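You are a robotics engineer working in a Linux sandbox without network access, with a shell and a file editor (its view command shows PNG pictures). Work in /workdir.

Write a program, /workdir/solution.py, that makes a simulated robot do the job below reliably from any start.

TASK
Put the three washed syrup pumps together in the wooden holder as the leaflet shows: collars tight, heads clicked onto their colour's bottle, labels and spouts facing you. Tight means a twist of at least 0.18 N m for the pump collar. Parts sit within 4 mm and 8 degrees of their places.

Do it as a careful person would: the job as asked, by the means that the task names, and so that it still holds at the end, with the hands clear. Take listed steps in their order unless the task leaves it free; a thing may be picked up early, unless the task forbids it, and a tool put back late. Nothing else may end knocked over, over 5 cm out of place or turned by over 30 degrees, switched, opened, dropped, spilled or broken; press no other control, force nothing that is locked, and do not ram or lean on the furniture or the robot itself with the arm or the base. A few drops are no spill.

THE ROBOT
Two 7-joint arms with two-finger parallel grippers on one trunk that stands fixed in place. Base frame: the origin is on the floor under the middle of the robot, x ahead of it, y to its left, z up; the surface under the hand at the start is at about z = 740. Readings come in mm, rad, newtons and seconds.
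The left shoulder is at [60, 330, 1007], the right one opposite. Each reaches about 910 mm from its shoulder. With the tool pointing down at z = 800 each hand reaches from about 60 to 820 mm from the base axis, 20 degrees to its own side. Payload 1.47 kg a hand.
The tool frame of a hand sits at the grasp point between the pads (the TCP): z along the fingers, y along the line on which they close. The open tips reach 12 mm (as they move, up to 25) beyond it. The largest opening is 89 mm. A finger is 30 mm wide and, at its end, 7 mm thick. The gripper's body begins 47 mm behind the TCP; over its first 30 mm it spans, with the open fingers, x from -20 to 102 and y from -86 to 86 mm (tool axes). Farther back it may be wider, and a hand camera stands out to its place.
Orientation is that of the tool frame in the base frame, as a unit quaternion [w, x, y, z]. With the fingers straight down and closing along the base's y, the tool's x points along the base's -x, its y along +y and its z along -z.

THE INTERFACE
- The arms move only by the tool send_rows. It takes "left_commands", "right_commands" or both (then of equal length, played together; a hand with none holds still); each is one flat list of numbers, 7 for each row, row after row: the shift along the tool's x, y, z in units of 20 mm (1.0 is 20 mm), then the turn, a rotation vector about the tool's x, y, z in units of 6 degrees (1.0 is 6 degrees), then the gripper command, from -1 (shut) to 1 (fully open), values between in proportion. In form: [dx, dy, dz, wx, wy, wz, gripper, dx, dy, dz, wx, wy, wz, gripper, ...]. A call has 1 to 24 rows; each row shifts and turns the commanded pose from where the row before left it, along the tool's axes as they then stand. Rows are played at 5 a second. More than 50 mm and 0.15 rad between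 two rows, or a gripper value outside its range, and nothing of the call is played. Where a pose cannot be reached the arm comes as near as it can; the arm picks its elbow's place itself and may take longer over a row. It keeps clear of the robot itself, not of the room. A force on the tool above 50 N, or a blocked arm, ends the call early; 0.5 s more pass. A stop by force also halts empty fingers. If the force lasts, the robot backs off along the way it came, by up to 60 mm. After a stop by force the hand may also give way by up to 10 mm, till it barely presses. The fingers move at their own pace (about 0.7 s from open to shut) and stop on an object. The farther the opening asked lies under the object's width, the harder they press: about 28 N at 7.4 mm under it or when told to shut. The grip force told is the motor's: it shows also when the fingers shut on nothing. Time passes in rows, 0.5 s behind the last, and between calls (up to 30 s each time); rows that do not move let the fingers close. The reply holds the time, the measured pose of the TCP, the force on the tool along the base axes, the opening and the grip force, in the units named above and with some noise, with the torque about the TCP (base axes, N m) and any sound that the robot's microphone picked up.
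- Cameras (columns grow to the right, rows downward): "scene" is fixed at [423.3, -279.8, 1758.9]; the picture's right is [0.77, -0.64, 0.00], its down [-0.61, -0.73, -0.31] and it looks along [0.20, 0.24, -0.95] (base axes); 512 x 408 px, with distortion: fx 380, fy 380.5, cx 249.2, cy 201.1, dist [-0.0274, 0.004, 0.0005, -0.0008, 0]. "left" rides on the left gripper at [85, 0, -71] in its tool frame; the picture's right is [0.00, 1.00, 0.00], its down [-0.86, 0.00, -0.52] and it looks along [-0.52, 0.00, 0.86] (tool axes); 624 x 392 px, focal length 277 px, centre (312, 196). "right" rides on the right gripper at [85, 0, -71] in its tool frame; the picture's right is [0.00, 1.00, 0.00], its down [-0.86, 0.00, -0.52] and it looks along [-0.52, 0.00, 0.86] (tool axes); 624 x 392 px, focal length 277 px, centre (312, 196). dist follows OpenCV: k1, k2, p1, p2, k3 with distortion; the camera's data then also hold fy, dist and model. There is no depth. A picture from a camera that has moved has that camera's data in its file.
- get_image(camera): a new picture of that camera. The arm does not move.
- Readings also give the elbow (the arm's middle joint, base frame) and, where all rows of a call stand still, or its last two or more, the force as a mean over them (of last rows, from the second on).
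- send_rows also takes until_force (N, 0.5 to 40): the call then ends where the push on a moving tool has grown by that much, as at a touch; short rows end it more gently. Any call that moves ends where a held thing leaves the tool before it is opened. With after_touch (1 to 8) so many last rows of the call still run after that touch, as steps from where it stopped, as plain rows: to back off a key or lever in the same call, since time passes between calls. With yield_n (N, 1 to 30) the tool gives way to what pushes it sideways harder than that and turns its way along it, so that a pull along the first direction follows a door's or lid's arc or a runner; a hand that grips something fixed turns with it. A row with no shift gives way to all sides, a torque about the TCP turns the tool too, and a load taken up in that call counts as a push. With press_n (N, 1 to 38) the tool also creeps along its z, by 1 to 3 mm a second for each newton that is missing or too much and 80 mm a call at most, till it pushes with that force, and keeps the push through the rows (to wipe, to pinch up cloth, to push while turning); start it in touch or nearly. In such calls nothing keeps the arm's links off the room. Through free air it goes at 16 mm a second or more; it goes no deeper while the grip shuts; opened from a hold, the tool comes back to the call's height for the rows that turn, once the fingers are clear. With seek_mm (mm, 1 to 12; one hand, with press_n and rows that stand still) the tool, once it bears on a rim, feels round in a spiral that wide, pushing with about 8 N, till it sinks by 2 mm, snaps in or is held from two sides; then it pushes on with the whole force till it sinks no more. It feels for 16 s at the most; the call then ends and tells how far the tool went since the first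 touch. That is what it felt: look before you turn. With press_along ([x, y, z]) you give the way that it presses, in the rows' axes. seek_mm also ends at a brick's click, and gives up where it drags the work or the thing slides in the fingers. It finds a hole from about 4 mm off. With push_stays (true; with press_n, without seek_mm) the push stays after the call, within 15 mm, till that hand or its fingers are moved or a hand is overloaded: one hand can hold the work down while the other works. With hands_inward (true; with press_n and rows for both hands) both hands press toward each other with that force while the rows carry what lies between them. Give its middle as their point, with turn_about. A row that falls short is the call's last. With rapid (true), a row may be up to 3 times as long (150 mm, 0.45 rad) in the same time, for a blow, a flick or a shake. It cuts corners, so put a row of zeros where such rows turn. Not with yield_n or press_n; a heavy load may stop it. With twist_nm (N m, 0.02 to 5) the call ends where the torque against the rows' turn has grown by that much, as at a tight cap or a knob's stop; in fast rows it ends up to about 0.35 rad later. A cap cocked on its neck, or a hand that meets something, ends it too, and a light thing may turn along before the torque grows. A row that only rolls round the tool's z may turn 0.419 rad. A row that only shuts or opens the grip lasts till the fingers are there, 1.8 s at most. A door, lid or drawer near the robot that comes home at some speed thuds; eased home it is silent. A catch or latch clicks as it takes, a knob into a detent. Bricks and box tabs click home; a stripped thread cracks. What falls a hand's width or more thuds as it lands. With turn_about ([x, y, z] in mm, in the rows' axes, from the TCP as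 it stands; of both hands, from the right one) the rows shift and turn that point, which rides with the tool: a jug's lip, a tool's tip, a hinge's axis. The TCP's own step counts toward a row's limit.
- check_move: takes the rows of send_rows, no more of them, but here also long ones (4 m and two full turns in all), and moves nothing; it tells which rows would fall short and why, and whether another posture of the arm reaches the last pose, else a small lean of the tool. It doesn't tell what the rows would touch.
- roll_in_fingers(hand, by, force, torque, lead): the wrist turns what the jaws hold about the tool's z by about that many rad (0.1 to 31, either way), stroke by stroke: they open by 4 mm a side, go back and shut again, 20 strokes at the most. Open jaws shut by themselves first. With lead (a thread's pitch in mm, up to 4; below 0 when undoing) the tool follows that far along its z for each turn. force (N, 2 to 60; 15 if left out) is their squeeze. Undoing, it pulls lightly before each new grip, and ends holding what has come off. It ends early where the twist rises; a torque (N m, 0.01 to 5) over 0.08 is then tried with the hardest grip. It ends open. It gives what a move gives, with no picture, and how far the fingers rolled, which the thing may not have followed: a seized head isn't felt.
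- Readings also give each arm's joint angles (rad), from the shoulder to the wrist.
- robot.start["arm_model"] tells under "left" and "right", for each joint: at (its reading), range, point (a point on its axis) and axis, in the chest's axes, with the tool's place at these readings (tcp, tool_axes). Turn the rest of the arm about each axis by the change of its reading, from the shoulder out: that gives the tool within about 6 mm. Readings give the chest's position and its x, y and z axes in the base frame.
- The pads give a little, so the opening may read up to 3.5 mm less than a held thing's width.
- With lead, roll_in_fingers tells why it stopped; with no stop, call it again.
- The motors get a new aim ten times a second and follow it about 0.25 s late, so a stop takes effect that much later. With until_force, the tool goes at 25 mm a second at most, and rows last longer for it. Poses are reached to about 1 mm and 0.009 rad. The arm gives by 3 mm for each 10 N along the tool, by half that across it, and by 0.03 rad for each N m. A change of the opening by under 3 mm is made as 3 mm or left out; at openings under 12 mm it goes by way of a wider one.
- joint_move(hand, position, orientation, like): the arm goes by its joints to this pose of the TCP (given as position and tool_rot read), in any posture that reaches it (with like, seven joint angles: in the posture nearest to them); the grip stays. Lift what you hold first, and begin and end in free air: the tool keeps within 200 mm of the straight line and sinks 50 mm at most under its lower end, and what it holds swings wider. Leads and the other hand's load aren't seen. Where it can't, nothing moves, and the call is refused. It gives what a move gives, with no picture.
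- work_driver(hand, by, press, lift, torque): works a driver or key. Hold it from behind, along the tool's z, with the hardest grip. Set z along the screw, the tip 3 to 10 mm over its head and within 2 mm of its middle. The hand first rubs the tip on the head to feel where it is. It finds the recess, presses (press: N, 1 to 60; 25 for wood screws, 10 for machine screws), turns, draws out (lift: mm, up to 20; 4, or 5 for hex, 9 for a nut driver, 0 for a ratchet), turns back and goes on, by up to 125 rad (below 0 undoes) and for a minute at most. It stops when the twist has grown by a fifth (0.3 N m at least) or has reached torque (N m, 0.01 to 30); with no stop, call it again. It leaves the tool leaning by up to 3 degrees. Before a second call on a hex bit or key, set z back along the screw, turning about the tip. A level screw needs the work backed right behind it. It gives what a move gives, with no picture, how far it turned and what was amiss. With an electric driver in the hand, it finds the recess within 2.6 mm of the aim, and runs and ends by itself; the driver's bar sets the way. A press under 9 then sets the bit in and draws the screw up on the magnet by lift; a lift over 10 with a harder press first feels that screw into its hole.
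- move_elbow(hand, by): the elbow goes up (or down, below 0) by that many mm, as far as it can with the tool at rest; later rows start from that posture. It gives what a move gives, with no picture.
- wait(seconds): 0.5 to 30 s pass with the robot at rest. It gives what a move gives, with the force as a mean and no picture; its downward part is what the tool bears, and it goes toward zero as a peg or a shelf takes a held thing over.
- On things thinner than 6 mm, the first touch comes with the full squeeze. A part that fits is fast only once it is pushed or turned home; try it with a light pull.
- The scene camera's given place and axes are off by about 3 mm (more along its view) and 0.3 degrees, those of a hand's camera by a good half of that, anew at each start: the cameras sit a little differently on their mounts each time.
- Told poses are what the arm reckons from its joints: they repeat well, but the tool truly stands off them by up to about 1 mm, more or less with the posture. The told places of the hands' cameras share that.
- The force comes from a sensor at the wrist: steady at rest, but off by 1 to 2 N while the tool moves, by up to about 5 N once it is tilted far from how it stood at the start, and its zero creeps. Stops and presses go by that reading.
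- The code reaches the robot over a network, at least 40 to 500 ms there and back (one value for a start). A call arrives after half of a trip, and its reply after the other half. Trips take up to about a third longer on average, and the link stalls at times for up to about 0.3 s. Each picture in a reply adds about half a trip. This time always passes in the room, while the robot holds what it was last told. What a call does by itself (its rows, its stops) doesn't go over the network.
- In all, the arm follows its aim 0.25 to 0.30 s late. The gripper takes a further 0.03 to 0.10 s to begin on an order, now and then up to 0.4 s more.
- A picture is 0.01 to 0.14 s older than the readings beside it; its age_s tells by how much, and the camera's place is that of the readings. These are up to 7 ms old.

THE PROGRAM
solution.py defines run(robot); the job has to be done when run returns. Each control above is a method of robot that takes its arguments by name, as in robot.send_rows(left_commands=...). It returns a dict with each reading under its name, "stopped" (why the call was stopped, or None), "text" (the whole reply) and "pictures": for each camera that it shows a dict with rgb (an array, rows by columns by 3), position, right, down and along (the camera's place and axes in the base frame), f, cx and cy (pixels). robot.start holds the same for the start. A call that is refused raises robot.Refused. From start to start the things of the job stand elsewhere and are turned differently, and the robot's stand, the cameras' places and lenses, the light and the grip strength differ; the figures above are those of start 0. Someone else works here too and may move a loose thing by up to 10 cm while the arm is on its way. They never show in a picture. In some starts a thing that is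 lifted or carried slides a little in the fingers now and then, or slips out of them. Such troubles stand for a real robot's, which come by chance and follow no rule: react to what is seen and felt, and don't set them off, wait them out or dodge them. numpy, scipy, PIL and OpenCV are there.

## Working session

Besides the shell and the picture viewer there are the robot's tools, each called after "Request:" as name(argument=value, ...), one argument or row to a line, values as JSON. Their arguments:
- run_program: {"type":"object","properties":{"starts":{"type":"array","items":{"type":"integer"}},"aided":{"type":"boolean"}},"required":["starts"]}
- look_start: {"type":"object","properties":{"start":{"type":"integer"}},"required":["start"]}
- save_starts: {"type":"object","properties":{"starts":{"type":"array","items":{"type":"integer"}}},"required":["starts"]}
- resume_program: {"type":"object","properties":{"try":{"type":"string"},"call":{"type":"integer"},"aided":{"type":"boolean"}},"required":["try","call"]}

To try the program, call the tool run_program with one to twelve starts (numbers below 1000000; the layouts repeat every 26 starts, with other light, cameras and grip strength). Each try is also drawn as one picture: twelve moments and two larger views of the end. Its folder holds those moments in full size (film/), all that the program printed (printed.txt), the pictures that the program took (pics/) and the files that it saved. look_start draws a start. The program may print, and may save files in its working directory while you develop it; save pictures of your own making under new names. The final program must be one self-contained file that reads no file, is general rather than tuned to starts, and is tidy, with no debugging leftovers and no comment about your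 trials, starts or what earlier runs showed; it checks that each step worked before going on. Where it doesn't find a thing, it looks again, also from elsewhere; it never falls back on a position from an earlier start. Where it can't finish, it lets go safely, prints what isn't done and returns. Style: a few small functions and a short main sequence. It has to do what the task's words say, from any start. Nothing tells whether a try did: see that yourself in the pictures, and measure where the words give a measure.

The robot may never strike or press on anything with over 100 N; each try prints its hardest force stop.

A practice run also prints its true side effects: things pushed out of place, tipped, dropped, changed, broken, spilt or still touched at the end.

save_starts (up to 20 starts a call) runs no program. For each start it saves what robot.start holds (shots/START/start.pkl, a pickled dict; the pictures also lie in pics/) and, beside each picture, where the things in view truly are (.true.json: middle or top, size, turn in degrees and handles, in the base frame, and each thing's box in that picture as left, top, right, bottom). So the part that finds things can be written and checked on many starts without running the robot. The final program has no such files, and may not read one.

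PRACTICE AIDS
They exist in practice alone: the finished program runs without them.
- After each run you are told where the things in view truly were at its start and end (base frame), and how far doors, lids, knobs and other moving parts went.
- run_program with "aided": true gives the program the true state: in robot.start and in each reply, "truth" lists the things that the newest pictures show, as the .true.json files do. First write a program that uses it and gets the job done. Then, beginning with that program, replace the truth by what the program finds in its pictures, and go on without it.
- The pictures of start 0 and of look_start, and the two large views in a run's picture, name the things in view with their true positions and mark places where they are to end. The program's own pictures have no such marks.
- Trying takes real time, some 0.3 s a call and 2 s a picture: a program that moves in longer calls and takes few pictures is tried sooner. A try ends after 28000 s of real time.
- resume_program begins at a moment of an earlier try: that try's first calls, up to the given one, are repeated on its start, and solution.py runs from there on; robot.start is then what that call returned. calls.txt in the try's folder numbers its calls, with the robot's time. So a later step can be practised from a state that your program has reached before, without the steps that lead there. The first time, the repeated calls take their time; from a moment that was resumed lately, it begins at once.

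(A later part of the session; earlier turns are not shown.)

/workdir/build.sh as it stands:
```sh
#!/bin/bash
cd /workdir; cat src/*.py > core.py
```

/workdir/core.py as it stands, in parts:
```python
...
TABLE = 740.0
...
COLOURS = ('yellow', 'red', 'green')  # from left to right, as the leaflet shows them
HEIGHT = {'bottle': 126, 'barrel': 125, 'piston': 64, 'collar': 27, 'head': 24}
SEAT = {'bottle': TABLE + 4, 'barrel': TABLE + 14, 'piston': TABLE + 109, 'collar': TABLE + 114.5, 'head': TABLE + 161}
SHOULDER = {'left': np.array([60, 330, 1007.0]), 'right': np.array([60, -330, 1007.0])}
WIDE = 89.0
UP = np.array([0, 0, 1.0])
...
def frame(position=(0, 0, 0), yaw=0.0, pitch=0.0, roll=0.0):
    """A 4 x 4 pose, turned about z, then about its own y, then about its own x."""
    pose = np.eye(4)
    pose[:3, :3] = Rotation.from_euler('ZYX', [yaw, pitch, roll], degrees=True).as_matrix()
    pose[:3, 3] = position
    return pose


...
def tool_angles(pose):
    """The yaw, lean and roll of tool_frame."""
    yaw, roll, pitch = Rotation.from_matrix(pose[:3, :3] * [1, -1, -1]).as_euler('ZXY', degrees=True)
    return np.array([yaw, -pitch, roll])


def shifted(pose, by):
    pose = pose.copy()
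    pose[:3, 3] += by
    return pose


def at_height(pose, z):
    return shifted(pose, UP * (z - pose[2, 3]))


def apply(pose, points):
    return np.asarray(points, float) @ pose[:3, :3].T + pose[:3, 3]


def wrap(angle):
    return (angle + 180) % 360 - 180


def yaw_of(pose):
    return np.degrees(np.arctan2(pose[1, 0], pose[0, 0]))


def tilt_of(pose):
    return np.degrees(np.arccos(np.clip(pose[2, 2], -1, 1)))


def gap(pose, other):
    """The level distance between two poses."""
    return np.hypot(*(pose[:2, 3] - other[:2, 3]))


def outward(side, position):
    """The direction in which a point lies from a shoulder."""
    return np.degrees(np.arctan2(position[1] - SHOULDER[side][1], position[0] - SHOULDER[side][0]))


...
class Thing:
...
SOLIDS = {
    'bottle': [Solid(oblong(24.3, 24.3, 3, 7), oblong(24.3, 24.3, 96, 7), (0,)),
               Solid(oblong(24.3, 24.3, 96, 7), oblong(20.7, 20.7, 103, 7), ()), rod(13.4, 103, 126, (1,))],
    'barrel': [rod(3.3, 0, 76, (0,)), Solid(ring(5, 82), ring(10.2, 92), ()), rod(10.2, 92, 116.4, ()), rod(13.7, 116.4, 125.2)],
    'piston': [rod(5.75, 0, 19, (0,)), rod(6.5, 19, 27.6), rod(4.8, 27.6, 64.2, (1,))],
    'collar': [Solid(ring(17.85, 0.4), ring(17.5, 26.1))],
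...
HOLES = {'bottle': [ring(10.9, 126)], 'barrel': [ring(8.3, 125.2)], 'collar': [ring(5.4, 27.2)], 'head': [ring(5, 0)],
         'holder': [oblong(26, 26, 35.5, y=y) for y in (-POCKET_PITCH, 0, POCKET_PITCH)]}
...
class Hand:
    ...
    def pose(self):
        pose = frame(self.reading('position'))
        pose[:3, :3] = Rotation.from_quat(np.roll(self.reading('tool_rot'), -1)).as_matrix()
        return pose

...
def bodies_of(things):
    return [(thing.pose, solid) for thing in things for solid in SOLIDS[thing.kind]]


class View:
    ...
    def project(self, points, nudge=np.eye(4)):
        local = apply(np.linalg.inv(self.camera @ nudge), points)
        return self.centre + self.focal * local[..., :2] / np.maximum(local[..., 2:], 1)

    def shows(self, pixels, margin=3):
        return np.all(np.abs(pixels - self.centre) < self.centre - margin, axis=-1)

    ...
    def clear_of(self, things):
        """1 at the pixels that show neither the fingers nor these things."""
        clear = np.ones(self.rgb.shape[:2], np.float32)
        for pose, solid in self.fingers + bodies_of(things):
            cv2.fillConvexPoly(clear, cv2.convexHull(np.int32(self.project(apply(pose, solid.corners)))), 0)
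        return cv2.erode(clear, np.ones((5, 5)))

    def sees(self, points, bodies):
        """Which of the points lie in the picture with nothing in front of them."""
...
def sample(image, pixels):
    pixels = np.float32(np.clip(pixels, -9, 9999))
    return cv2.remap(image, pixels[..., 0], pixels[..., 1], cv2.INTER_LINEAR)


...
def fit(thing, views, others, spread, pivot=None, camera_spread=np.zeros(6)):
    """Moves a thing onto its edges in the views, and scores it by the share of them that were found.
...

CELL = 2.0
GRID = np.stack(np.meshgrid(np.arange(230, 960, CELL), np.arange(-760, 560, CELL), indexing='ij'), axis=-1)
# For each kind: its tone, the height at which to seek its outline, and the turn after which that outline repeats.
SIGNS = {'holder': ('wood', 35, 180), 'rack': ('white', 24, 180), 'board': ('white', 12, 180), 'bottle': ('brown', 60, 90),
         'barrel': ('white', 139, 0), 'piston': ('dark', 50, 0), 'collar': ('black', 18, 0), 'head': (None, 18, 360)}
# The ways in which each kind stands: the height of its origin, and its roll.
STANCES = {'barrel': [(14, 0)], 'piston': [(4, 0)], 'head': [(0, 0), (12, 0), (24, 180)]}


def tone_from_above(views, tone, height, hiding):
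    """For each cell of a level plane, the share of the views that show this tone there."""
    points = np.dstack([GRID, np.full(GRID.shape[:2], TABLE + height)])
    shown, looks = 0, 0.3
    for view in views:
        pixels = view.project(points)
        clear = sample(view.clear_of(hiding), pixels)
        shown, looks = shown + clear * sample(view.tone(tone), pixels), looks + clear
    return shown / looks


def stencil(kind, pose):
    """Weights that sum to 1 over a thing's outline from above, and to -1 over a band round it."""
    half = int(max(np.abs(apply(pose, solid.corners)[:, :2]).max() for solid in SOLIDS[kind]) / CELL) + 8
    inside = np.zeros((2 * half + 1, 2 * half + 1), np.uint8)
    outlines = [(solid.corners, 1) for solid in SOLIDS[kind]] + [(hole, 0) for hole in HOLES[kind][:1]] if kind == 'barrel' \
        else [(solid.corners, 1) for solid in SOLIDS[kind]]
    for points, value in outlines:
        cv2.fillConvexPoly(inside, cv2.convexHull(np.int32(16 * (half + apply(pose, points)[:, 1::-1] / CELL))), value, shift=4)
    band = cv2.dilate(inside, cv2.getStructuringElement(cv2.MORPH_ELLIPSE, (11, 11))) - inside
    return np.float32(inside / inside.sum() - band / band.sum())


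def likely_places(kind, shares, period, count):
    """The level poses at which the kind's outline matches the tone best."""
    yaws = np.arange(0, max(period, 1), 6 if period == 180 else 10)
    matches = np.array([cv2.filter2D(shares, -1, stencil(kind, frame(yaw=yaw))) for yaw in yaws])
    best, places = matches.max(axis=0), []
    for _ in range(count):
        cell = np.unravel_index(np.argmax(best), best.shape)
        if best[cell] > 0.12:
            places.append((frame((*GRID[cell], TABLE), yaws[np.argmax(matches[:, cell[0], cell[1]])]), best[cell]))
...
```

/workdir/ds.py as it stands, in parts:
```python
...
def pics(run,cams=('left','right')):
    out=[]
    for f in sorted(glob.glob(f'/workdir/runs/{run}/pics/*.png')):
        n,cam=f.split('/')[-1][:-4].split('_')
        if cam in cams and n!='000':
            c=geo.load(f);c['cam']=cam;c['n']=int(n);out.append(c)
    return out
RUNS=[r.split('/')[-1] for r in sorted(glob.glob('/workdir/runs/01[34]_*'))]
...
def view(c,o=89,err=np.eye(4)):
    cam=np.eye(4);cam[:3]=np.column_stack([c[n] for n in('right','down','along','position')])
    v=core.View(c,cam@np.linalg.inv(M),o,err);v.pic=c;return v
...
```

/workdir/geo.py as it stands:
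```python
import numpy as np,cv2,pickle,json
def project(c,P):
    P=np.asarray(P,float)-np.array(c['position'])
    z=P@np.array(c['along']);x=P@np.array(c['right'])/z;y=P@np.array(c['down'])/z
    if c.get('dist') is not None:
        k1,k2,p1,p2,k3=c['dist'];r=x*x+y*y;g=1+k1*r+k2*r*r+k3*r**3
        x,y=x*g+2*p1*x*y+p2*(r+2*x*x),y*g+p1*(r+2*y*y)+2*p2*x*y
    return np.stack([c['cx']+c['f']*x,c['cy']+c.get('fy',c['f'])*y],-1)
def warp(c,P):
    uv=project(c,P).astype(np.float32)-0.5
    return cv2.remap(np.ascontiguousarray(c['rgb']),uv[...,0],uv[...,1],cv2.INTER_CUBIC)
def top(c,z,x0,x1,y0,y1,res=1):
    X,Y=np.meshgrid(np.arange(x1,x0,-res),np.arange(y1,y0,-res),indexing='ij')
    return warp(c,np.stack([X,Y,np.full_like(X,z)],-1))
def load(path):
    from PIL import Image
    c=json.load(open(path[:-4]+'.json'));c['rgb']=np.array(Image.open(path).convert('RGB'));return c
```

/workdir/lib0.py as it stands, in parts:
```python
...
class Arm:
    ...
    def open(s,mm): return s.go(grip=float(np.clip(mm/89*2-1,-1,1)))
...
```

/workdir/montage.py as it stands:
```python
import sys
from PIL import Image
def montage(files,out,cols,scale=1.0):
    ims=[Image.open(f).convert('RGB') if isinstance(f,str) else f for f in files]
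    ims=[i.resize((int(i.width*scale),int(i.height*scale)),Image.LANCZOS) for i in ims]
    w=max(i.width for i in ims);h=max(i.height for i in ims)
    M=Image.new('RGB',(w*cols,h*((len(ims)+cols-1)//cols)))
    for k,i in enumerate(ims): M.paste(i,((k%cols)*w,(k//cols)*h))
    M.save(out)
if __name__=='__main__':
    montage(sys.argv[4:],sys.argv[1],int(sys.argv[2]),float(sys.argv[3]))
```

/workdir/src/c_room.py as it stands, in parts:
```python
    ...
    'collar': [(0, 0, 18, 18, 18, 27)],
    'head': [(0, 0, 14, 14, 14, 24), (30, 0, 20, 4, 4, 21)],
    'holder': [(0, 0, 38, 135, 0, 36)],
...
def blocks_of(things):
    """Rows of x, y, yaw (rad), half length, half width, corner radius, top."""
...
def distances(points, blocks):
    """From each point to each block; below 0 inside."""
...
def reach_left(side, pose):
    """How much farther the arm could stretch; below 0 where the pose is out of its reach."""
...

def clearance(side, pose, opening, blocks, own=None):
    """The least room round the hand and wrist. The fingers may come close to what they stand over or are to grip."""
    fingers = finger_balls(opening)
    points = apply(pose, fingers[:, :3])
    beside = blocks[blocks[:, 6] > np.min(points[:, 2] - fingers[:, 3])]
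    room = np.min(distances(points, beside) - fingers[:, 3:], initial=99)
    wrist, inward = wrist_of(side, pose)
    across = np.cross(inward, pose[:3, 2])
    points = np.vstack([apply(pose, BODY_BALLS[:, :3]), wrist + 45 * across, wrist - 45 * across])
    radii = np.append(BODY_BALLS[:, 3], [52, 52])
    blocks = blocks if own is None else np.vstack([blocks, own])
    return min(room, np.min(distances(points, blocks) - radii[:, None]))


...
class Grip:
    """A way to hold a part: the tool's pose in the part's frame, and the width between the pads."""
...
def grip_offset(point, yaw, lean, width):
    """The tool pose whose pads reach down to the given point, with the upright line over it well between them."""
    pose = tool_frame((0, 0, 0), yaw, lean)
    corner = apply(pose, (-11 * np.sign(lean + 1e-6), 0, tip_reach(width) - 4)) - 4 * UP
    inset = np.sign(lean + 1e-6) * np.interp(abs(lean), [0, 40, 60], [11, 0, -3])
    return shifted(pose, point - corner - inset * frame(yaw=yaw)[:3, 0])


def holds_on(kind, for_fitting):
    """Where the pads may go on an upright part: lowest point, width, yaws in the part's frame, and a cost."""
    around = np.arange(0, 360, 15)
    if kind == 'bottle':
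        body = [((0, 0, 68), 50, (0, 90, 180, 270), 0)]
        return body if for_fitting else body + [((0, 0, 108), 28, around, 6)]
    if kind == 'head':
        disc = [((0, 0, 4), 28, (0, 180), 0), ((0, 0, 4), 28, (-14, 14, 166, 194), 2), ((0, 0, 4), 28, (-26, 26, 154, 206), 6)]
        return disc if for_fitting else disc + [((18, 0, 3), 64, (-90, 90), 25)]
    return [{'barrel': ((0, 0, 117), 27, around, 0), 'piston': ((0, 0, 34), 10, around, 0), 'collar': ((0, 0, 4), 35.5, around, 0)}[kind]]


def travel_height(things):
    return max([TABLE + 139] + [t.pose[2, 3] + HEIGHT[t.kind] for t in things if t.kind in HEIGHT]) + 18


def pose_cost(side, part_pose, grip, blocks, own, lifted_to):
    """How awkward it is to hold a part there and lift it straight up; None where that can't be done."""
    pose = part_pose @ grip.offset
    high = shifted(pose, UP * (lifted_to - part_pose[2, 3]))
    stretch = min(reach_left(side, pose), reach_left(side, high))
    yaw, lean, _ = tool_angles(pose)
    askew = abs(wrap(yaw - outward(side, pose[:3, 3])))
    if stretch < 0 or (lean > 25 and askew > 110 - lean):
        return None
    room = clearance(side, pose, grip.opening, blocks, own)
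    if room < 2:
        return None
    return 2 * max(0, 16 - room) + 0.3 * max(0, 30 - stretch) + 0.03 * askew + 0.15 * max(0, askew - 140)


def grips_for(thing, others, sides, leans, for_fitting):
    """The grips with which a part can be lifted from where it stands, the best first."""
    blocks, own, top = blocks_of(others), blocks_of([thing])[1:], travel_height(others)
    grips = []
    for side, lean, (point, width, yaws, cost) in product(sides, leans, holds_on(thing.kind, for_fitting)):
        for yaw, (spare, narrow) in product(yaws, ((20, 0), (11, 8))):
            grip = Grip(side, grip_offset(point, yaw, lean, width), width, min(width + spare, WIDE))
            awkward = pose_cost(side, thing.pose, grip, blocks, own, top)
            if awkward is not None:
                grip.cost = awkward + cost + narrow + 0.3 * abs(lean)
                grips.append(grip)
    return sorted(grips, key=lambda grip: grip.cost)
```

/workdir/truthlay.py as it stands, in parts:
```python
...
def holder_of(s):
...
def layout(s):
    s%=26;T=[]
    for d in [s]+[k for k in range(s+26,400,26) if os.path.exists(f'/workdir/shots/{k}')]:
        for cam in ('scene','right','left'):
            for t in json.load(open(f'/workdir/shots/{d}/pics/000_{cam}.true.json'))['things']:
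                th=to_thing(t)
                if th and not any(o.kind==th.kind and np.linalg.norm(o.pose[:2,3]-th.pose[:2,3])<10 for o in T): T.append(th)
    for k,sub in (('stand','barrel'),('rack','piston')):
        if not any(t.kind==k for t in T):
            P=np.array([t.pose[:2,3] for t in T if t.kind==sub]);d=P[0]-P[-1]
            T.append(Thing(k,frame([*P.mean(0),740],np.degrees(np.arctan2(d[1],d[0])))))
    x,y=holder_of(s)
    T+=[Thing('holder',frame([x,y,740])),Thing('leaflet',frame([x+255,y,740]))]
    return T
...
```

```bash
cd /workdir; python - <<'E'
from ds import *
from truthlay import layout
from core import *
import montage
from PIL import Image
ims=[];maps=[]
for r in RUNS[2:10]:
    s=int(r.split('start')[1]);T=layout(s)
    V=[view(c) for c in pics(r)][:-4]
    if len(maps)<4:
        K=[t for t in T if t.kind in('leaflet','stand')]
        for z in(60,100): maps.append(Image.fromarray(np.uint8(255*tone_from_above(V,'brown',z,K))[::-1,::-1][:330,60:450]))
    for t in T:
        if t.kind!='bottle': continue
        Y,Z=np.meshgrid(np.arange(-25,25,.5),np.arange(100,0,-.5));P=apply(t.pose,np.dstack([0*Y+25,Y,Z]))
        best=None
        for v in V:
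            d=v.eye-P[100,50];q=(d@t.pose[:3,0])/np.linalg.norm(d)
            if v.sees(P[::20,::20].reshape(-1,3),bodies_of([o for o in T if o is not t])).mean()>.8 and(best is None or q>best[0]): best=(q,v)
        if best and best[0]>0:
            im=np.uint8(np.clip(sample(best[1].rgb,best[1].project(P))*170,0,255));cv2.putText(im,f'{best[0]:.2f}',(2,195),0,.5,(0,255,255));ims.append(Image.fromarray(im))
        else: ims.append(Image.new('RGB',(100,200)))
montage.montage(ims,'v/a.png',12);montage.montage(maps,'v/b.png',4,0.77)
a=Image.open('v/a.png');b=Image.open('v/b.png');m=Image.new('RGB',(1200,a.height+b.height));m.paste(a);m.paste(b,(0,a.height));m.save('v/a.png')
E
```

```text
(no output)
```

View /workdir/v/a.png

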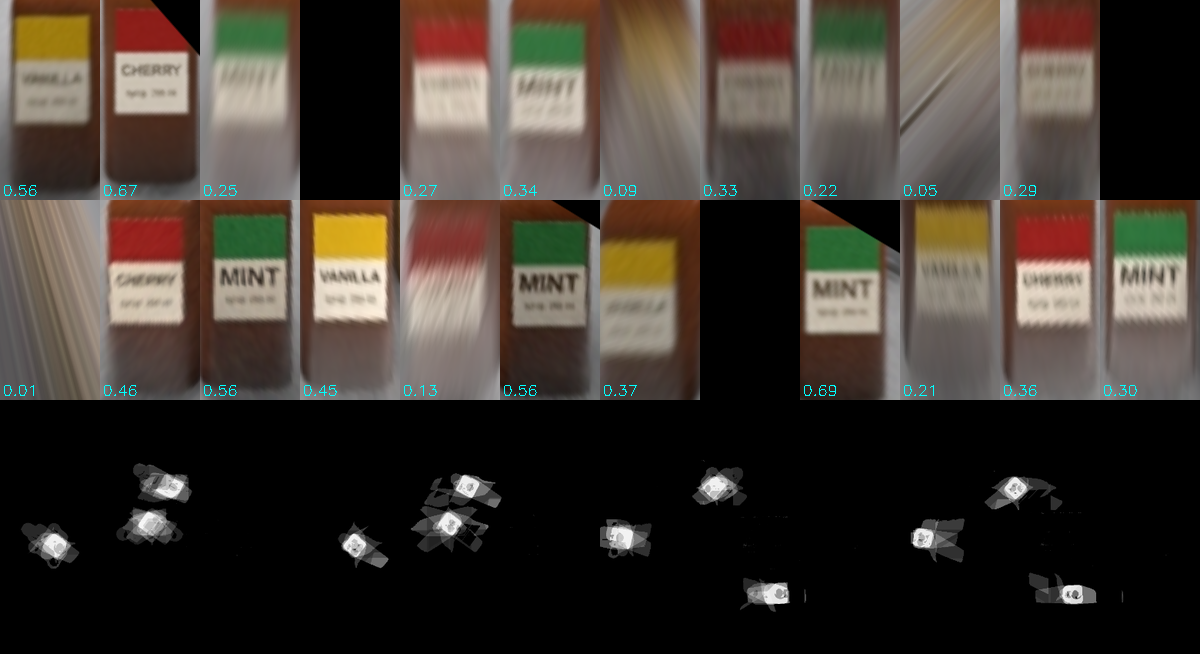

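```bash
cd /workdir; python - <<'E'
s=open('src/f_find.py').read()
i=s.index('CELL = 2.0')
s=s[:i]+'''CELL = 2.0
GRID = np.stack(np.meshgrid(np.arange(230, 960, CELL), np.arange(-760, 560, CELL), indexing='ij'), axis=-1)
# For each kind: its tone, the height at which to seek its outline, and the turn after which that outline repeats.
SIGNS = {'holder': ('wood', 35, 180), 'rack': ('white', 24, 180), 'board': ('white', 12, 180), 'bottle': ('brown', 97, 90),
         'barrel': ('white', 139, 1), 'piston': ('dark', 50, 1), 'collar': ('black', 20, 1), 'head': (None, 18, 360)}
# The ways in which a kind may stand, other than upright on the table: the height of its origin, and its roll.
STANCES = {'barrel': [(14, 0)], 'piston': [(4, 0)], 'head': [(0, 0), (12, 0), (24, 180)]}
# How far a standing thing may be from where it is thought to be, along and about the base's axes.
SPREAD = {'bottle': (4, 4, 0.4, 0, 0, 8), 'barrel': (3, 3, 0.5, 0.5, 0.5, 0), 'piston': (2, 2, 0.4, 1.5, 1.5, 0),
          'collar': (4, 4, 0.4, 0, 0, 0), 'head': (4, 4, 1.5, 2, 2, 8),
          'holder': (4, 9, 0, 0, 0, 2), 'rack': (4, 4, 0, 0, 0, 3), 'board': (4, 4, 0, 0, 0, 3)}
CAMERA_SPREAD = (1.2, 1.2, 2.5, 0.15, 0.15, 0.15)
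SEEN = 0.5  # the score from which a thing counts as seen


def tone_from_above(views, tone, height, hiding):
    """For each cell of a level plane, the share of the views that show this tone there."""
    points = np.dstack([GRID, np.full(GRID.shape[:2], TABLE + height)]).astype(np.float32)
    shown, looks = 0, 0.3
    for view in views:
        pixels = view.project(points)
        clear = sample(view.clear_of(hiding), pixels)
        shown, looks = shown + clear * sample(view.tone(tone), pixels), looks + clear
    return shown / looks


def stencil(kind, pose):
    """Weights that sum to 1 over a thing's outline from above, and to -1 over a band round it."""
    half = int(max(np.abs(apply(pose, solid.corners)[:, :2]).max() for solid in SOLIDS[kind]) / CELL) + 8
    inside = np.zeros((2 * half + 1, 2 * half + 1), np.uint8)
    bores = HOLES[kind] if kind == 'barrel' else []
    for points, value in [(solid.corners, 1) for solid in SOLIDS[kind]] + [(bore, 0) for bore in bores]:
        cv2.fillConvexPoly(inside, cv2.convexHull(np.int32(16 * (half + apply(pose, points)[:, 1::-1] / CELL))), value, shift=4)
    band = cv2.dilate(inside, cv2.getStructuringElement(cv2.MORPH_ELLIPSE, (11, 11))) - inside
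    return np.float32(inside / inside.sum() - band / band.sum())


def likely_places(kind, shares, period):
    """The level poses at which the kind's outline matches the tone best, and how well."""
    yaws = np.arange(-period // 2, period // 2, 6 if period == 180 else 10)
    matches = np.array([cv2.filter2D(shares ** 1.5, -1, stencil(kind, frame(yaw=yaw))) for yaw in yaws])
    best = matches.max(axis=0)
    for _ in range(5):
        cell = np.unravel_index(np.argmax(best), best.shape)
        if best[cell] > 0.15:
            yield frame((*GRID[cell], TABLE), yaws[np.argmax(matches[:, cell[0], cell[1]])]), best[cell]
        best[np.linalg.norm(GRID - GRID[cell], axis=-1) < 35] = 0


def nearest_views(views, pose, count=4):
    showing = [view for view in views if view.shows(view.project(pose[:3, 3] + 15 * UP))]
    return sorted(showing, key=lambda view: gap(view.camera, pose))[:count]


def find(kind, colour, views, known):
    """The best match in the views for one more thing of this kind, or None."""
    tone, height, period = SIGNS[kind]
    hiding = [t for t in known if t.kind in (kind, 'bottle', 'leaflet') or t.kind == 'stand' and kind != 'barrel']
    found = []
    for place, match in likely_places(kind, tone_from_above(views, tone or colour, height, hiding), period):
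        if any(t.kind in (kind, 'rack') and t.kind != 'piston' != kind and gap(t.pose, place) < 25 for t in known):
            continue
        for lift, roll in STANCES.get(kind, [(0, 0)]):
            thing = Thing(kind, place @ frame((0, 0, lift), roll=roll), colour)
            fit(thing, nearest_views(views, place), known, SPREAD[kind])
            if thing.score > SEEN:
                found.append((thing.score + match, thing))
        if any(thing.score > 0.75 for _, thing in found):
            break
    return max(found, key=lambda pair: pair[0])[1] if found else None


def read_label(bottle, views, others):
    """Where a view shows the label's coloured band, notes its colour and turns the bottle's frame toward it."""
    band, best = np.array([(24.5, y, z) for y in range(-12, 13, 4) for z in range(75, 88, 3)]), 0.1
    for face, view in product([bottle.pose @ frame(yaw=yaw) for yaw in (0, 90, 180, 270)], views):
        points = apply(face, band)
        sight = view.eye - points.mean(axis=0)
        squareness = face[:3, 0] @ sight / np.linalg.norm(sight)
        if squareness > best and view.sees(points, bodies_of(others)).all():
            for colour in COLOURS:
                if sample(view.tone(colour), view.project(points[None])).mean() > 0.7:
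                    best, bottle.colour, bottle.pose = squareness, colour, face


def stand_under(barrels):
    ends = max(product(barrels, barrels), key=lambda pair: gap(pair[0].pose, pair[1].pose))
    first, last = (barrel.pose[:3, 3] for barrel in ends)
    return Thing('stand', at_height(frame((first + last) / 2, np.degrees(np.arctan2(*(last - first)[1::-1]))), TABLE))
'''
open('src/f_find.py','w').write(s)
s=open('src/e_view.py').read()
s=s.replace("local = apply(np.linalg.inv(self.camera @ nudge), points)","back = np.linalg.inv(self.camera @ nudge).astype(points.dtype)\n        local = points @ back[:3, :3].T + back[:3, 3]")
open('src/e_view.py','w').write(s)
E
./build.sh; cat > t_survey.py <<'E'
from ds import *
from truthlay import layout
from core import *
import time,sys
np.set_printoptions(precision=1,suppress=True,linewidth=170)
for r in RUNS[2:][int(sys.argv[1])::2]:
    s=int(r.split('start')[1]);T=layout(s);t0=time.time()
    P=pics(r);V=[view(c) for c in P];close=V[-4:];V=V[:-4];L=[v for v in V if v.pic['cam']=='left'];R=[v for v in V if v.pic['cam']=='right']
    H=find('holder',None,V,[]);K=[H]
    C=fit(H,close,[],(2,3,0,0,0,.5),camera_spread=CAMERA_SPREAD)
    for v in R: v.camera=v.camera@C
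    CL=fit(H,L,[],np.zeros(6),camera_spread=CAMERA_SPREAD)
    K.append(Thing('leaflet',H.pose@frame((255,0,0))))
    for kind,col in[('barrel',None)]*3+[('stand',None)]+[('bottle',None)]*3+[('rack',None),('board',None)]+[('piston',None)]*3+[('collar',None)]*3+[('head',c) for c in COLOURS]:
        t=stand_under([t for t in K if t.kind=='barrel']) if kind=='stand' else find(kind,col,V,K)
        if t: K.append(t)
        else: print('MISSING',kind,col)
    out=[]
    for t in K[2:]:
        if t.kind=='bottle': read_label(t,V,[o for o in K if o is not t])
        O=[o for o in T if o.kind==t.kind]
        if not O: continue
        o=min(O,key=lambda o:gap(o.pose,t.pose));per={'bottle':360 if t.colour else 90,'head':360,'rack':180,'board':180,'stand':180}.get(t.kind)
        dy=(yaw_of(t.pose)-yaw_of(o.pose)+per/2)%per-per/2 if per else 0
        d=t.pose[:3,3]-o.pose[:3,3]
        bad=gap(o.pose,t.pose)>3.5 or abs(dy)>3 or abs(d[2])>2.5 or(t.colour and t.colour!=o.colour) or(t.score<.62 and t.kind!='stand') or abs(tilt_of(t.pose)-tilt_of(o.pose))>3
        if bad: out.append(f'{t.kind} {t.colour} {t.score:.2f} {d} {dy:.0f} tilt {tilt_of(t.pose):.0f};')
    print(s,f'{time.time()-t0:.0f}s labels',sum(t.kind=='bottle' and t.colour is not None for t in K),CL[:3,3],*out)
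E
export OMP_NUM_THREADS=1 OPENBLAS_NUM_THREADS=1; python t_survey.py 0 > v/d1.txt & python t_survey.py 1; wait; cat v/d1.txt
```

```text
MISSING piston None
MISSING piston None
MISSING piston None
266 16s labels 2 [-1.9  0.7 -2.9]
MISSING piston None
MISSING piston None
MISSING piston None
271 15s labels 0 [ 2.3 -1.1  2.3] bottle None 0.61 [-1.7 -1.1  0. ] -4 tilt 0;
MISSING piston None
MISSING piston None
MISSING piston None
275 14s labels 3 [0.3 0.1 1.1]
MISSING piston None
MISSING piston None
MISSING piston None
278 16s labels 3 [ 1.4 -2.1  3.2]
MISSING piston None
MISSING piston None
MISSING piston None
281 15s labels 2 [0.6 0.5 0.8]
MISSING piston None
MISSING piston None
MISSING piston None
285 15s labels 2 [ 0.5  0.5 -2.5]
MISSING piston None
MISSING piston None
MISSING piston None
263 16s labels 3 [-0.8 -1.7  0.4]
MISSING piston None
MISSING piston None
MISSING piston None
269 17s labels 2 [ 0.6 -1.2 -0.9]
MISSING piston None
MISSING piston None
MISSING piston None
272 15s labels 2 [ 2.4 -0.5  3.9]
MISSING piston None
MISSING piston None
MISSING piston None
277 17s labels 2 [ 4.7 -1.3 -3.6] head green 0.86 [ 0.8 -0.8  2.9] -0 tilt 1;
MISSING piston None
MISSING piston None
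MISSING piston None
280 16s labels 1 [-0.7  0.4 -0.1]
MISSING piston None
MISSING piston None
MISSING piston None
283 15s labels 2 [ 0.1 -1.2 -3.2]
```

```bash
cd /workdir; python - <<'E'
s=open('src/f_find.py').read()
i=s.index('def find(');j=s.index('def read_label')
s=s[:i]+'''def places_to_try(kind, colour, views, known):
    if kind == 'piston':
        return [(rack.pose @ frame((x, 0, 0)), 0) for rack in known if rack.kind == 'rack' for x in (-50, 0, 50)]
    tone, height, period = SIGNS[kind]
    hiding = {kind, 'bottle', 'leaflet', 'rack' if kind == 'board' else kind, 'stand' if kind != 'barrel' else kind}
    shares = tone_from_above(views, tone or colour, height, [thing for thing in known if thing.kind in hiding])
    return likely_places(kind, shares, period)


def find(kind, colour, views, known):
    """The best match in the views for one more thing of this kind, or None."""
    found = []
    for place, match in places_to_try(kind, colour, views, known):
        for lift, roll in STANCES.get(kind, [(0, 0)]):
            thing = Thing(kind, place @ frame((0, 0, lift), roll=roll), colour)
            fit(thing, nearest_views(views, place), known, SPREAD[kind])
            if thing.score > SEEN and all(gap(other.pose, thing.pose) > 20 for other in known if other.kind == kind):
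                found.append((thing.score + match, thing))
        if any(thing.score > 0.8 for _, thing in found):
            break
    return max(found, key=lambda pair: pair[0])[1] if found else None


'''+s[j:]
s=s.replace(" 'piston': ('dark', 50, 1),","")
open('src/f_find.py','w').write(s)
s=open('t_survey.py').read()
s=s.replace("    out=[]\n","""    out=[]
    b=[t for t in K if t.kind=='board'][0];x=Thing('rack',b.pose.copy());fit(x,nearest_views(V,b.pose),[t for t in K if t.kind in('stand','bottle')],SPREAD['rack']);out.append(f'board {b.score:.2f} as rack {x.score:.2f} rack {[t.score for t in K if t.kind=="rack"][0]:.2f}')
    import json,os;B=json.load(open('boards.json')) if os.path.exists('boards.json') else {};B[str(s%26)]=[*b.pose[:2,3],yaw_of(b.pose)];json.dump(B,open('boards.json','w'))
""")
open('t_survey.py','w').write(s)
E
./build.sh; export OMP_NUM_THREADS=1 OPENBLAS_NUM_THREADS=1; python t_survey.py 0 > v/d1.txt & python t_survey.py 1; wait; cat v/d1.txt
```

```text
266 16s labels 2 [-1.9  0.7 -2.9] board 0.92 as rack 0.39 rack 0.90
271 16s labels 0 [ 2.3 -1.1  2.3] board 0.84 as rack 0.40 rack 0.91 bottle None 0.61 [-1.7 -1.1  0. ] -4 tilt 0;
275 15s labels 3 [0.3 0.1 1.1] board 0.81 as rack 0.33 rack 0.94
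278 16s labels 3 [ 1.4 -2.1  3.2] board 0.78 as rack 0.19 rack 0.85
281 13s labels 2 [0.6 0.5 0.8] board 0.95 as rack 0.37 rack 0.86
285 15s labels 2 [ 0.5  0.5 -2.5] board 0.75 as rack 0.38 rack 0.96
263 16s labels 3 [-0.8 -1.7  0.4] board 0.77 as rack 0.19 rack 0.95
269 17s labels 2 [ 0.6 -1.2 -0.9] board 0.88 as rack 0.38 rack 0.72
272 15s labels 2 [ 2.4 -0.5  3.9] board 0.78 as rack 0.34 rack 0.87
277 14s labels 2 [ 4.7 -1.3 -3.6] board 0.93 as rack 0.32 rack 0.87 head green 0.86 [ 0.8 -0.8  2.9] -0 tilt 1;
280 15s labels 1 [-0.7  0.4 -0.1] board 0.71 as rack 0.33 rack 0.83
283 16s labels 2 [ 0.1 -1.2 -3.2] board 0.98 as rack 0.35 rack 0.91
```

```bash
cd /workdir; python - <<'E'
s=open('src/c_room.py').read()
i=s.index('def travel_height')
s=s[:i]+'''def travel_height(things):
    """The height over which nothing stands in the way."""
    return max([TABLE + 139] + [t.pose[2, 3] + HEIGHT[t.kind] for t in things if t.kind in HEIGHT]) + 18


def awkwardness(grip, part, others, beneath=()):
    """How awkward it is to hold a part where it stands and lift it straight up; infinite where that can't be done."""
    pose = part.pose @ grip.offset
    high = shifted(pose, UP * (travel_height(others) - part.pose[2, 3]))
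    stretch = min(reach_left(grip.side, pose), reach_left(grip.side, high))
    yaw, lean, _ = tool_angles(pose)
    askew = abs(wrap(yaw - outward(grip.side, pose[:3, 3])))
    if stretch < 0 or (abs(lean) > 25 and askew > 110 - lean):
        return np.inf
    room = clearance(grip.side, pose, grip.opening, blocks_of(t for t in others if t not in beneath), blocks_of([part, *beneath])[1:])
    if room < 2:
        return np.inf
    return 2 * max(0, 16 - room) + 0.3 * max(0, 30 - stretch) + 0.03 * askew + 0.15 * max(0, askew - 140)


def grips_for(part, others, sides, leans, for_fitting):
    """The grips with which a part can be lifted from where it stands, the best first."""
    beneath, grips = [t for t in others if t.kind in HEIGHT and gap(t.pose, part.pose) < 8], []
    for side, lean, (point, width, yaws, cost) in product(sides, leans, holds_on(part.kind, for_fitting)):
        for yaw, (spare, narrow) in product(yaws, ((20, 0), (11, 8))):
            grip = Grip(side, grip_offset(point, yaw, lean, width), width, min(width + spare, WIDE))
            grip.cost = awkwardness(grip, part, others, beneath) + cost + narrow + 0.3 * abs(lean)
            grips.append(grip)
    return sorted((grip for grip in grips if grip.cost < np.inf), key=lambda grip: grip.cost)


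def best_turn(grip, kind, seat, others):
    """The least awkward way to hold a part in its seat, and its cost. Only round parts may be turned."""
    beneath = [t for t in others if t.kind in HEIGHT and gap(t.pose, seat) < 8]
    poses = [seat @ frame(yaw=yaw) for yaw in ((0,) if kind in ('bottle', 'head') else range(0, 360, 20))]
    return min(((awkwardness(grip, Thing(kind, pose), others, beneath), pose) for pose in poses), key=lambda pair: pair[0])


def fitting_grip(part, seat, others):
    """The best grip of the right hand that takes a part from where it stands to its seat, or None."""
    leans = (0, -10, 10, 20, 30) if part.kind in ('barrel', 'piston') else (0,)
    best = None
    for grip in grips_for(part, others, ['right'], leans, True)[:16]:
        if best is None or grip.cost < best.cost:
            grip.cost += best_turn(grip, part.kind, seat, others)[0]
            best = grip if grip.cost < (best.cost if best else np.inf) else best
    return best


def free_spots(things, near):
    """Places on the table that the right hand reaches from above, the roomy and near ones first."""
    holder = next(t for t in things if t.kind == 'holder')
    spots = np.array([(x, y, TABLE + 1) for x in range(330, 740, 25) for y in holder.pose[1, 3] + np.arange(-500, 500, 25)])
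    room = distances(spots, blocks_of(things)[1:]).min(axis=1)
    usable = (room > 45) & (np.linalg.norm(spots - SHOULDER['right'], axis=1) < 690)
    order = np.argsort(0.1 * np.linalg.norm(spots - near, axis=1)[usable] - np.minimum(room[usable], 95))
    return spots[usable][order] - UP


def plan_relay(part, seat, others, later):
    """A grip and a free spot at which to set a part down, so that it can then be fitted with later standing round."""
    grips = grips_for(part, others, SHOULDER, (0, -10, 10, -20, 20, 30, 40, 50, 60), False)
    plans = []
    for grip in grips[:40:4]:
        for spot, turn in product(free_spots([part, *later], part.pose[:3, 3])[:36:3], (0, -30, 30, -60, 60, -90, 90)):
            yaw = outward(grip.side, spot) + turn - tool_angles(grip.offset)[0]
            moved = Thing(part.kind, frame(spot, yaw))
            cost = grip.cost + awkwardness(grip, moved, others)
            if cost < min([plan[0] for plan in plans] + [np.inf]) and (then := fitting_grip(moved, seat, later)):
                plans.append((cost + then.cost, grip, moved.pose))
                if plans[-1][0] < grip.cost + 12:
                    return plans[-1][1:]
    return min(plans, key=lambda plan: plan[0])[1:] if plans else None
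'''
s=s.replace("def clearance(side, pose, opening, blocks, own=None):","def clearance(side, pose, opening, blocks, own):")
s=s.replace("    blocks = blocks if own is None else np.vstack([blocks, own])\n    return min(room, np.min(distances(points, blocks) - radii[:, None]))","    return min(room, np.min(distances(points, np.vstack([blocks, own])) - radii[:, None]))")
s=s.replace("disc = [((0, 0, 4), 28, (0, 180), 0), ((0, 0, 4), 28, (-14, 14, 166, 194), 2), ((0, 0, 4), 28, (-26, 26, 154, 206), 6)]","disc = [((0, 0, 4), 26, (180 - off, 180 + off, -off, off)[:4 if off else 3:1 if off else 2], off / 5) for off in (0, 14, 26)]")
s=s.replace("disc = [((0, 0, 4), 26, (180 - off, 180 + off, -off, off)[:4 if off else 3:1 if off else 2], off / 5) for off in (0, 14, 26)]","disc = [((0, 0, 4), 26, (off, off + 180), abs(off) / 5) for off in (0, -14, 14, -26, 26)]")
s=s.replace("[((18, 0, 3), 64, (-90, 90), 25)]","[((18, 0, 3), 62.5, (-90, 90), 25)]").replace("((0, 0, 68), 50,","((0, 0, 68), 49,").replace("((0, 0, 108), 28,","((0, 0, 108), 27,")
s=s.replace("'head': [(0, 0, 14, 14, 14, 24), (30, 0, 20, 4, 4, 21)]","'head': [(0, 0, 13, 13, 13, 24), (30, 0, 20, 3.5, 3.5, 21)]")
open('src/c_room.py','w').write(s)
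s=open('truthlay.py').read()
s=s.replace("    x,y=holder_of(s)\n","""    if not any(t.kind=='board' for t in T):
        b=json.load(open('/workdir/boards.json')).get(str(s))
        if b: T.append(Thing('board',frame([b[0],b[1],740],b[2])))
    x,y=holder_of(s)\n""")
open('truthlay.py','w').write(s)
E
./build.sh; cat > t_plan.py <<'E'
from core import *
from truthlay import layout
import time,sys
def seat(H,kind,i): return shifted(at_height(H.pose,SEAT[kind]),(0,90-90*i,0))@frame(yaw=180)
def desc(t,g):
    a=tool_angles(t.pose@g.offset);return f'{g.side[0]}{a[0]:.0f}/{a[1]:.0f}w{g.width:.0f}c{g.cost:.0f}'
for s in range(int(sys.argv[1]),26,2):
    T=layout(s);H=[t for t in T if t.kind=='holder'][0];out=[];t0=time.time()
    full=[Thing(k,seat(H,k,i)) for k in HEIGHT for i in range(3)]
    for kind in HEIGHT:
        for i,t in enumerate([t for t in T if t.kind==kind]):
            O=[o for o in T if o is not t];S=seat(H,kind,i)
            if tilt_of(t.pose)>90: out.append('FLIP')
            else:
                g=fitting_grip(t,S,O)
                if g and (g.cost<25 or kind in('barrel','piston')): out.append('d' if g.cost<18 else f'{kind}:d:'+desc(t,g))
                else:
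                    p=plan_relay(t,S,O,O)
                    if not p:
                        T0=layout(s);t1=[o for o in T0 if gap(o.pose,t.pose)<.1 and o.kind==kind][0];O0=[o for o in T0 if o is not t1]
                        p=plan_relay(t1,S,O0,O0+full[:-3]);out.append(f'!!!{kind}{t.pose[:2,3].round()} direct {g and desc(t,g)} early {p and desc(t,p[0])}')
                    else:
                        c=fitting_grip(Thing(kind,p[1]),S,O).cost
                        out.append('R' if p[0].cost<25 and c<15 else f'{kind}:R:'+desc(t,p[0])+f'+{c:.0f}'+(f'(d{g.cost:.0f})' if g else ''))
            t.pose=S
    print(s,f'{time.time()-t0:.0f}s',' '.join(out))
E
export OMP_NUM_THREADS=1 OPENBLAS_NUM_THREADS=1; python t_plan.py 0 > v/d1.txt & python t_plan.py 1; wait; cat v/d1.txt
```

```text
1 25s bottle:R:l-13/-0w27c6+23 bottle:d:r49/-0w49c23 bottle:R:r27/30w27c15+23 d d d d d d d R R R head:R:l-46/30w26c26+4 R
3 40s bottle:R:r17/30w27c15+24 bottle:R:l-22/10w27c9+24 bottle:R:l-9/-0w27c6+24 d d d d d d d R R d d R
5 26s bottle:d:r67/-0w49c23 bottle:R:l-11/30w27c15+24 bottle:R:r19/10w27c9+24(d27) d d d d d d R collar:d:r91/-0w36c19 R d R R
7 27s bottle:R:l-0/20w27c14+23 bottle:R:l-7/-0w27c6+24 bottle:d:r18/-0w49c24 d d d d d d R collar:R:r-42/20w36c43+0 d R d R
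9 29s bottle:d:r106/-0w49c25 bottle:R:r-0/20w27c13+25 bottle:R:l-13/-0w27c6+25 d d d d d d R d R head:R:l-170/-0w26c44+4(d53) head:R:r21/-16w26c27+7(d34) d
11 42s bottle:R:r8/10w27c10+26(d35) bottle:R:r17/10w27c9+26(d29) bottle:R:r13/30w27c16+25 d d d d d d R R R d head:d:r85/-0w26c19 d
13 29s bottle:R:l-10/-0w27c6+23 bottle:R:r-6/20w27c13+26 bottle:d:r19/-0w49c24 d d d d d d d d d R R R
15 39s bottle:R:l-21/30w27c17+23 bottle:R:l-7/-0w27c6+25 bottle:R:l-17/10w27c9+24 d d d d d d d d d d R d
17 27s bottle:R:l-10/50w27c24+25 bottle:R:l12/20w27c14+24 bottle:R:r13/20w27c12+24 d d d d d d collar:R:r-64/10w36c31+0 R R head:R:l9/-16w26c37+3 head:R:l-70/-10w26c28+3 d
19 18s bottle:R:l-15/10w27c9+25 bottle:d:r-7/-0w49c25 bottle:d:r70/-0w49c24 d d d d d d R d R d d head:R:r16/-0w26c29+7(d34)
21 34s bottle:R:l-13/-0w27c6+22 bottle:R:l-28/30w27c16+25 bottle:R:r-12/20w27c13+24 d d d d d d d R R d head:d:r119/-0w26c24 d
23 40s bottle:R:l-21/20w27c13+23 bottle:R:l-18/-0w27c6+25 bottle:R:l-35/20w27c13+25 d d d d d d d d R !!!head[ 829. -127.] direct None early r11/50w62c61 R !!!head[ 528. -134.] direct None early l-48/-0w26c41
25 17s bottle:R:l-15/60w27c29+24 bottle:R:r15/10w27c9+24(d27) bottle:d:r25/-0w49c24 d d d d d d R d d d d d
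0 49s bottle:R:r15/-0w27c6+25(d27) bottle:R:l-12/-0w27c6+24 bottle:R:l-7/-0w27c7+23 d d d d d d R d R R R R
2 33s bottle:R:l-32/20w27c13+23 bottle:R:l8/50w49c16+23 bottle:R:r28/10w27c9+24(d31) d d d d d d d d d d R head:R:l-49/40w26c42+2
4 35s bottle:R:r48/-0w27c6+28(d28) bottle:R:l-10/-0w27c6+23 bottle:d:r42/-0w49c24 d d d d d d R R R d head:R:l-3/-10w62c32+7 R
6 50s bottle:R:l-42/-0w27c6+27(d28) bottle:R:l-44/20w27c13+24 bottle:R:l4/-0w27c6+23 d d d d d d R R R d R R
8 44s bottle:R:l-30/30w27c18+24 bottle:R:l4/-0w27c6+25 bottle:R:l-16/-0w27c9+24 d d d d d d collar:R:r20/-0w36c26+0(d26) R R R R head:R:l-1/50w62c58+8
10 23s bottle:R:l-46/-0w27c6+24(d26) bottle:R:r6/30w27c15+25 bottle:d:r-8/-0w49c24 d d d d d d R R d R d d
12 38s bottle:R:r24/20w27c12+26 bottle:R:r7/-0w27c6+24(d26) bottle:R:l-25/-0w27c7+24(d26) d d d d d d R R R d R R
14 17s bottle:d:r78/-0w49c23 bottle:R:l-1/10w27c9+24 bottle:d:r45/-0w49c25 d d d d d d R R R d head:R:r49/-0w62c30+3 head:R:l-79/40w26c28+4
16 15s bottle:R:r14/20w27c12+26 bottle:d:r14/-0w49c24 bottle:d:r15/-0w49c24 d d d d d d R d d d R R
18 31s bottle:R:l-12/-0w27c6+25 bottle:R:l-29/30w27c15+23 bottle:R:l-14/50w27c21+25 d d d d d d d d d R head:R:l-13/-0w62c25+1(d35) !!!head[491. -78.] direct None early r3/-0w26c31
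20 33s bottle:R:l-39/-0w27c6+25(d25) bottle:R:l-16/10w27c9+25 bottle:d:r110/-0w49c25 d d d d d d R d R R R R
22 31s bottle:R:l-20/20w27c12+22 bottle:R:l-6/30w27c15+23 bottle:R:r45/20w27c13+25 d d d d d d d R d FLIP R head:R:r66/-0w62c26+3
24 34s bottle:R:l-9/-0w27c6+24 bottle:R:l-17/10w27c9+24 bottle:R:r29/30w27c15+24 d d d d d d R d R d R R
```

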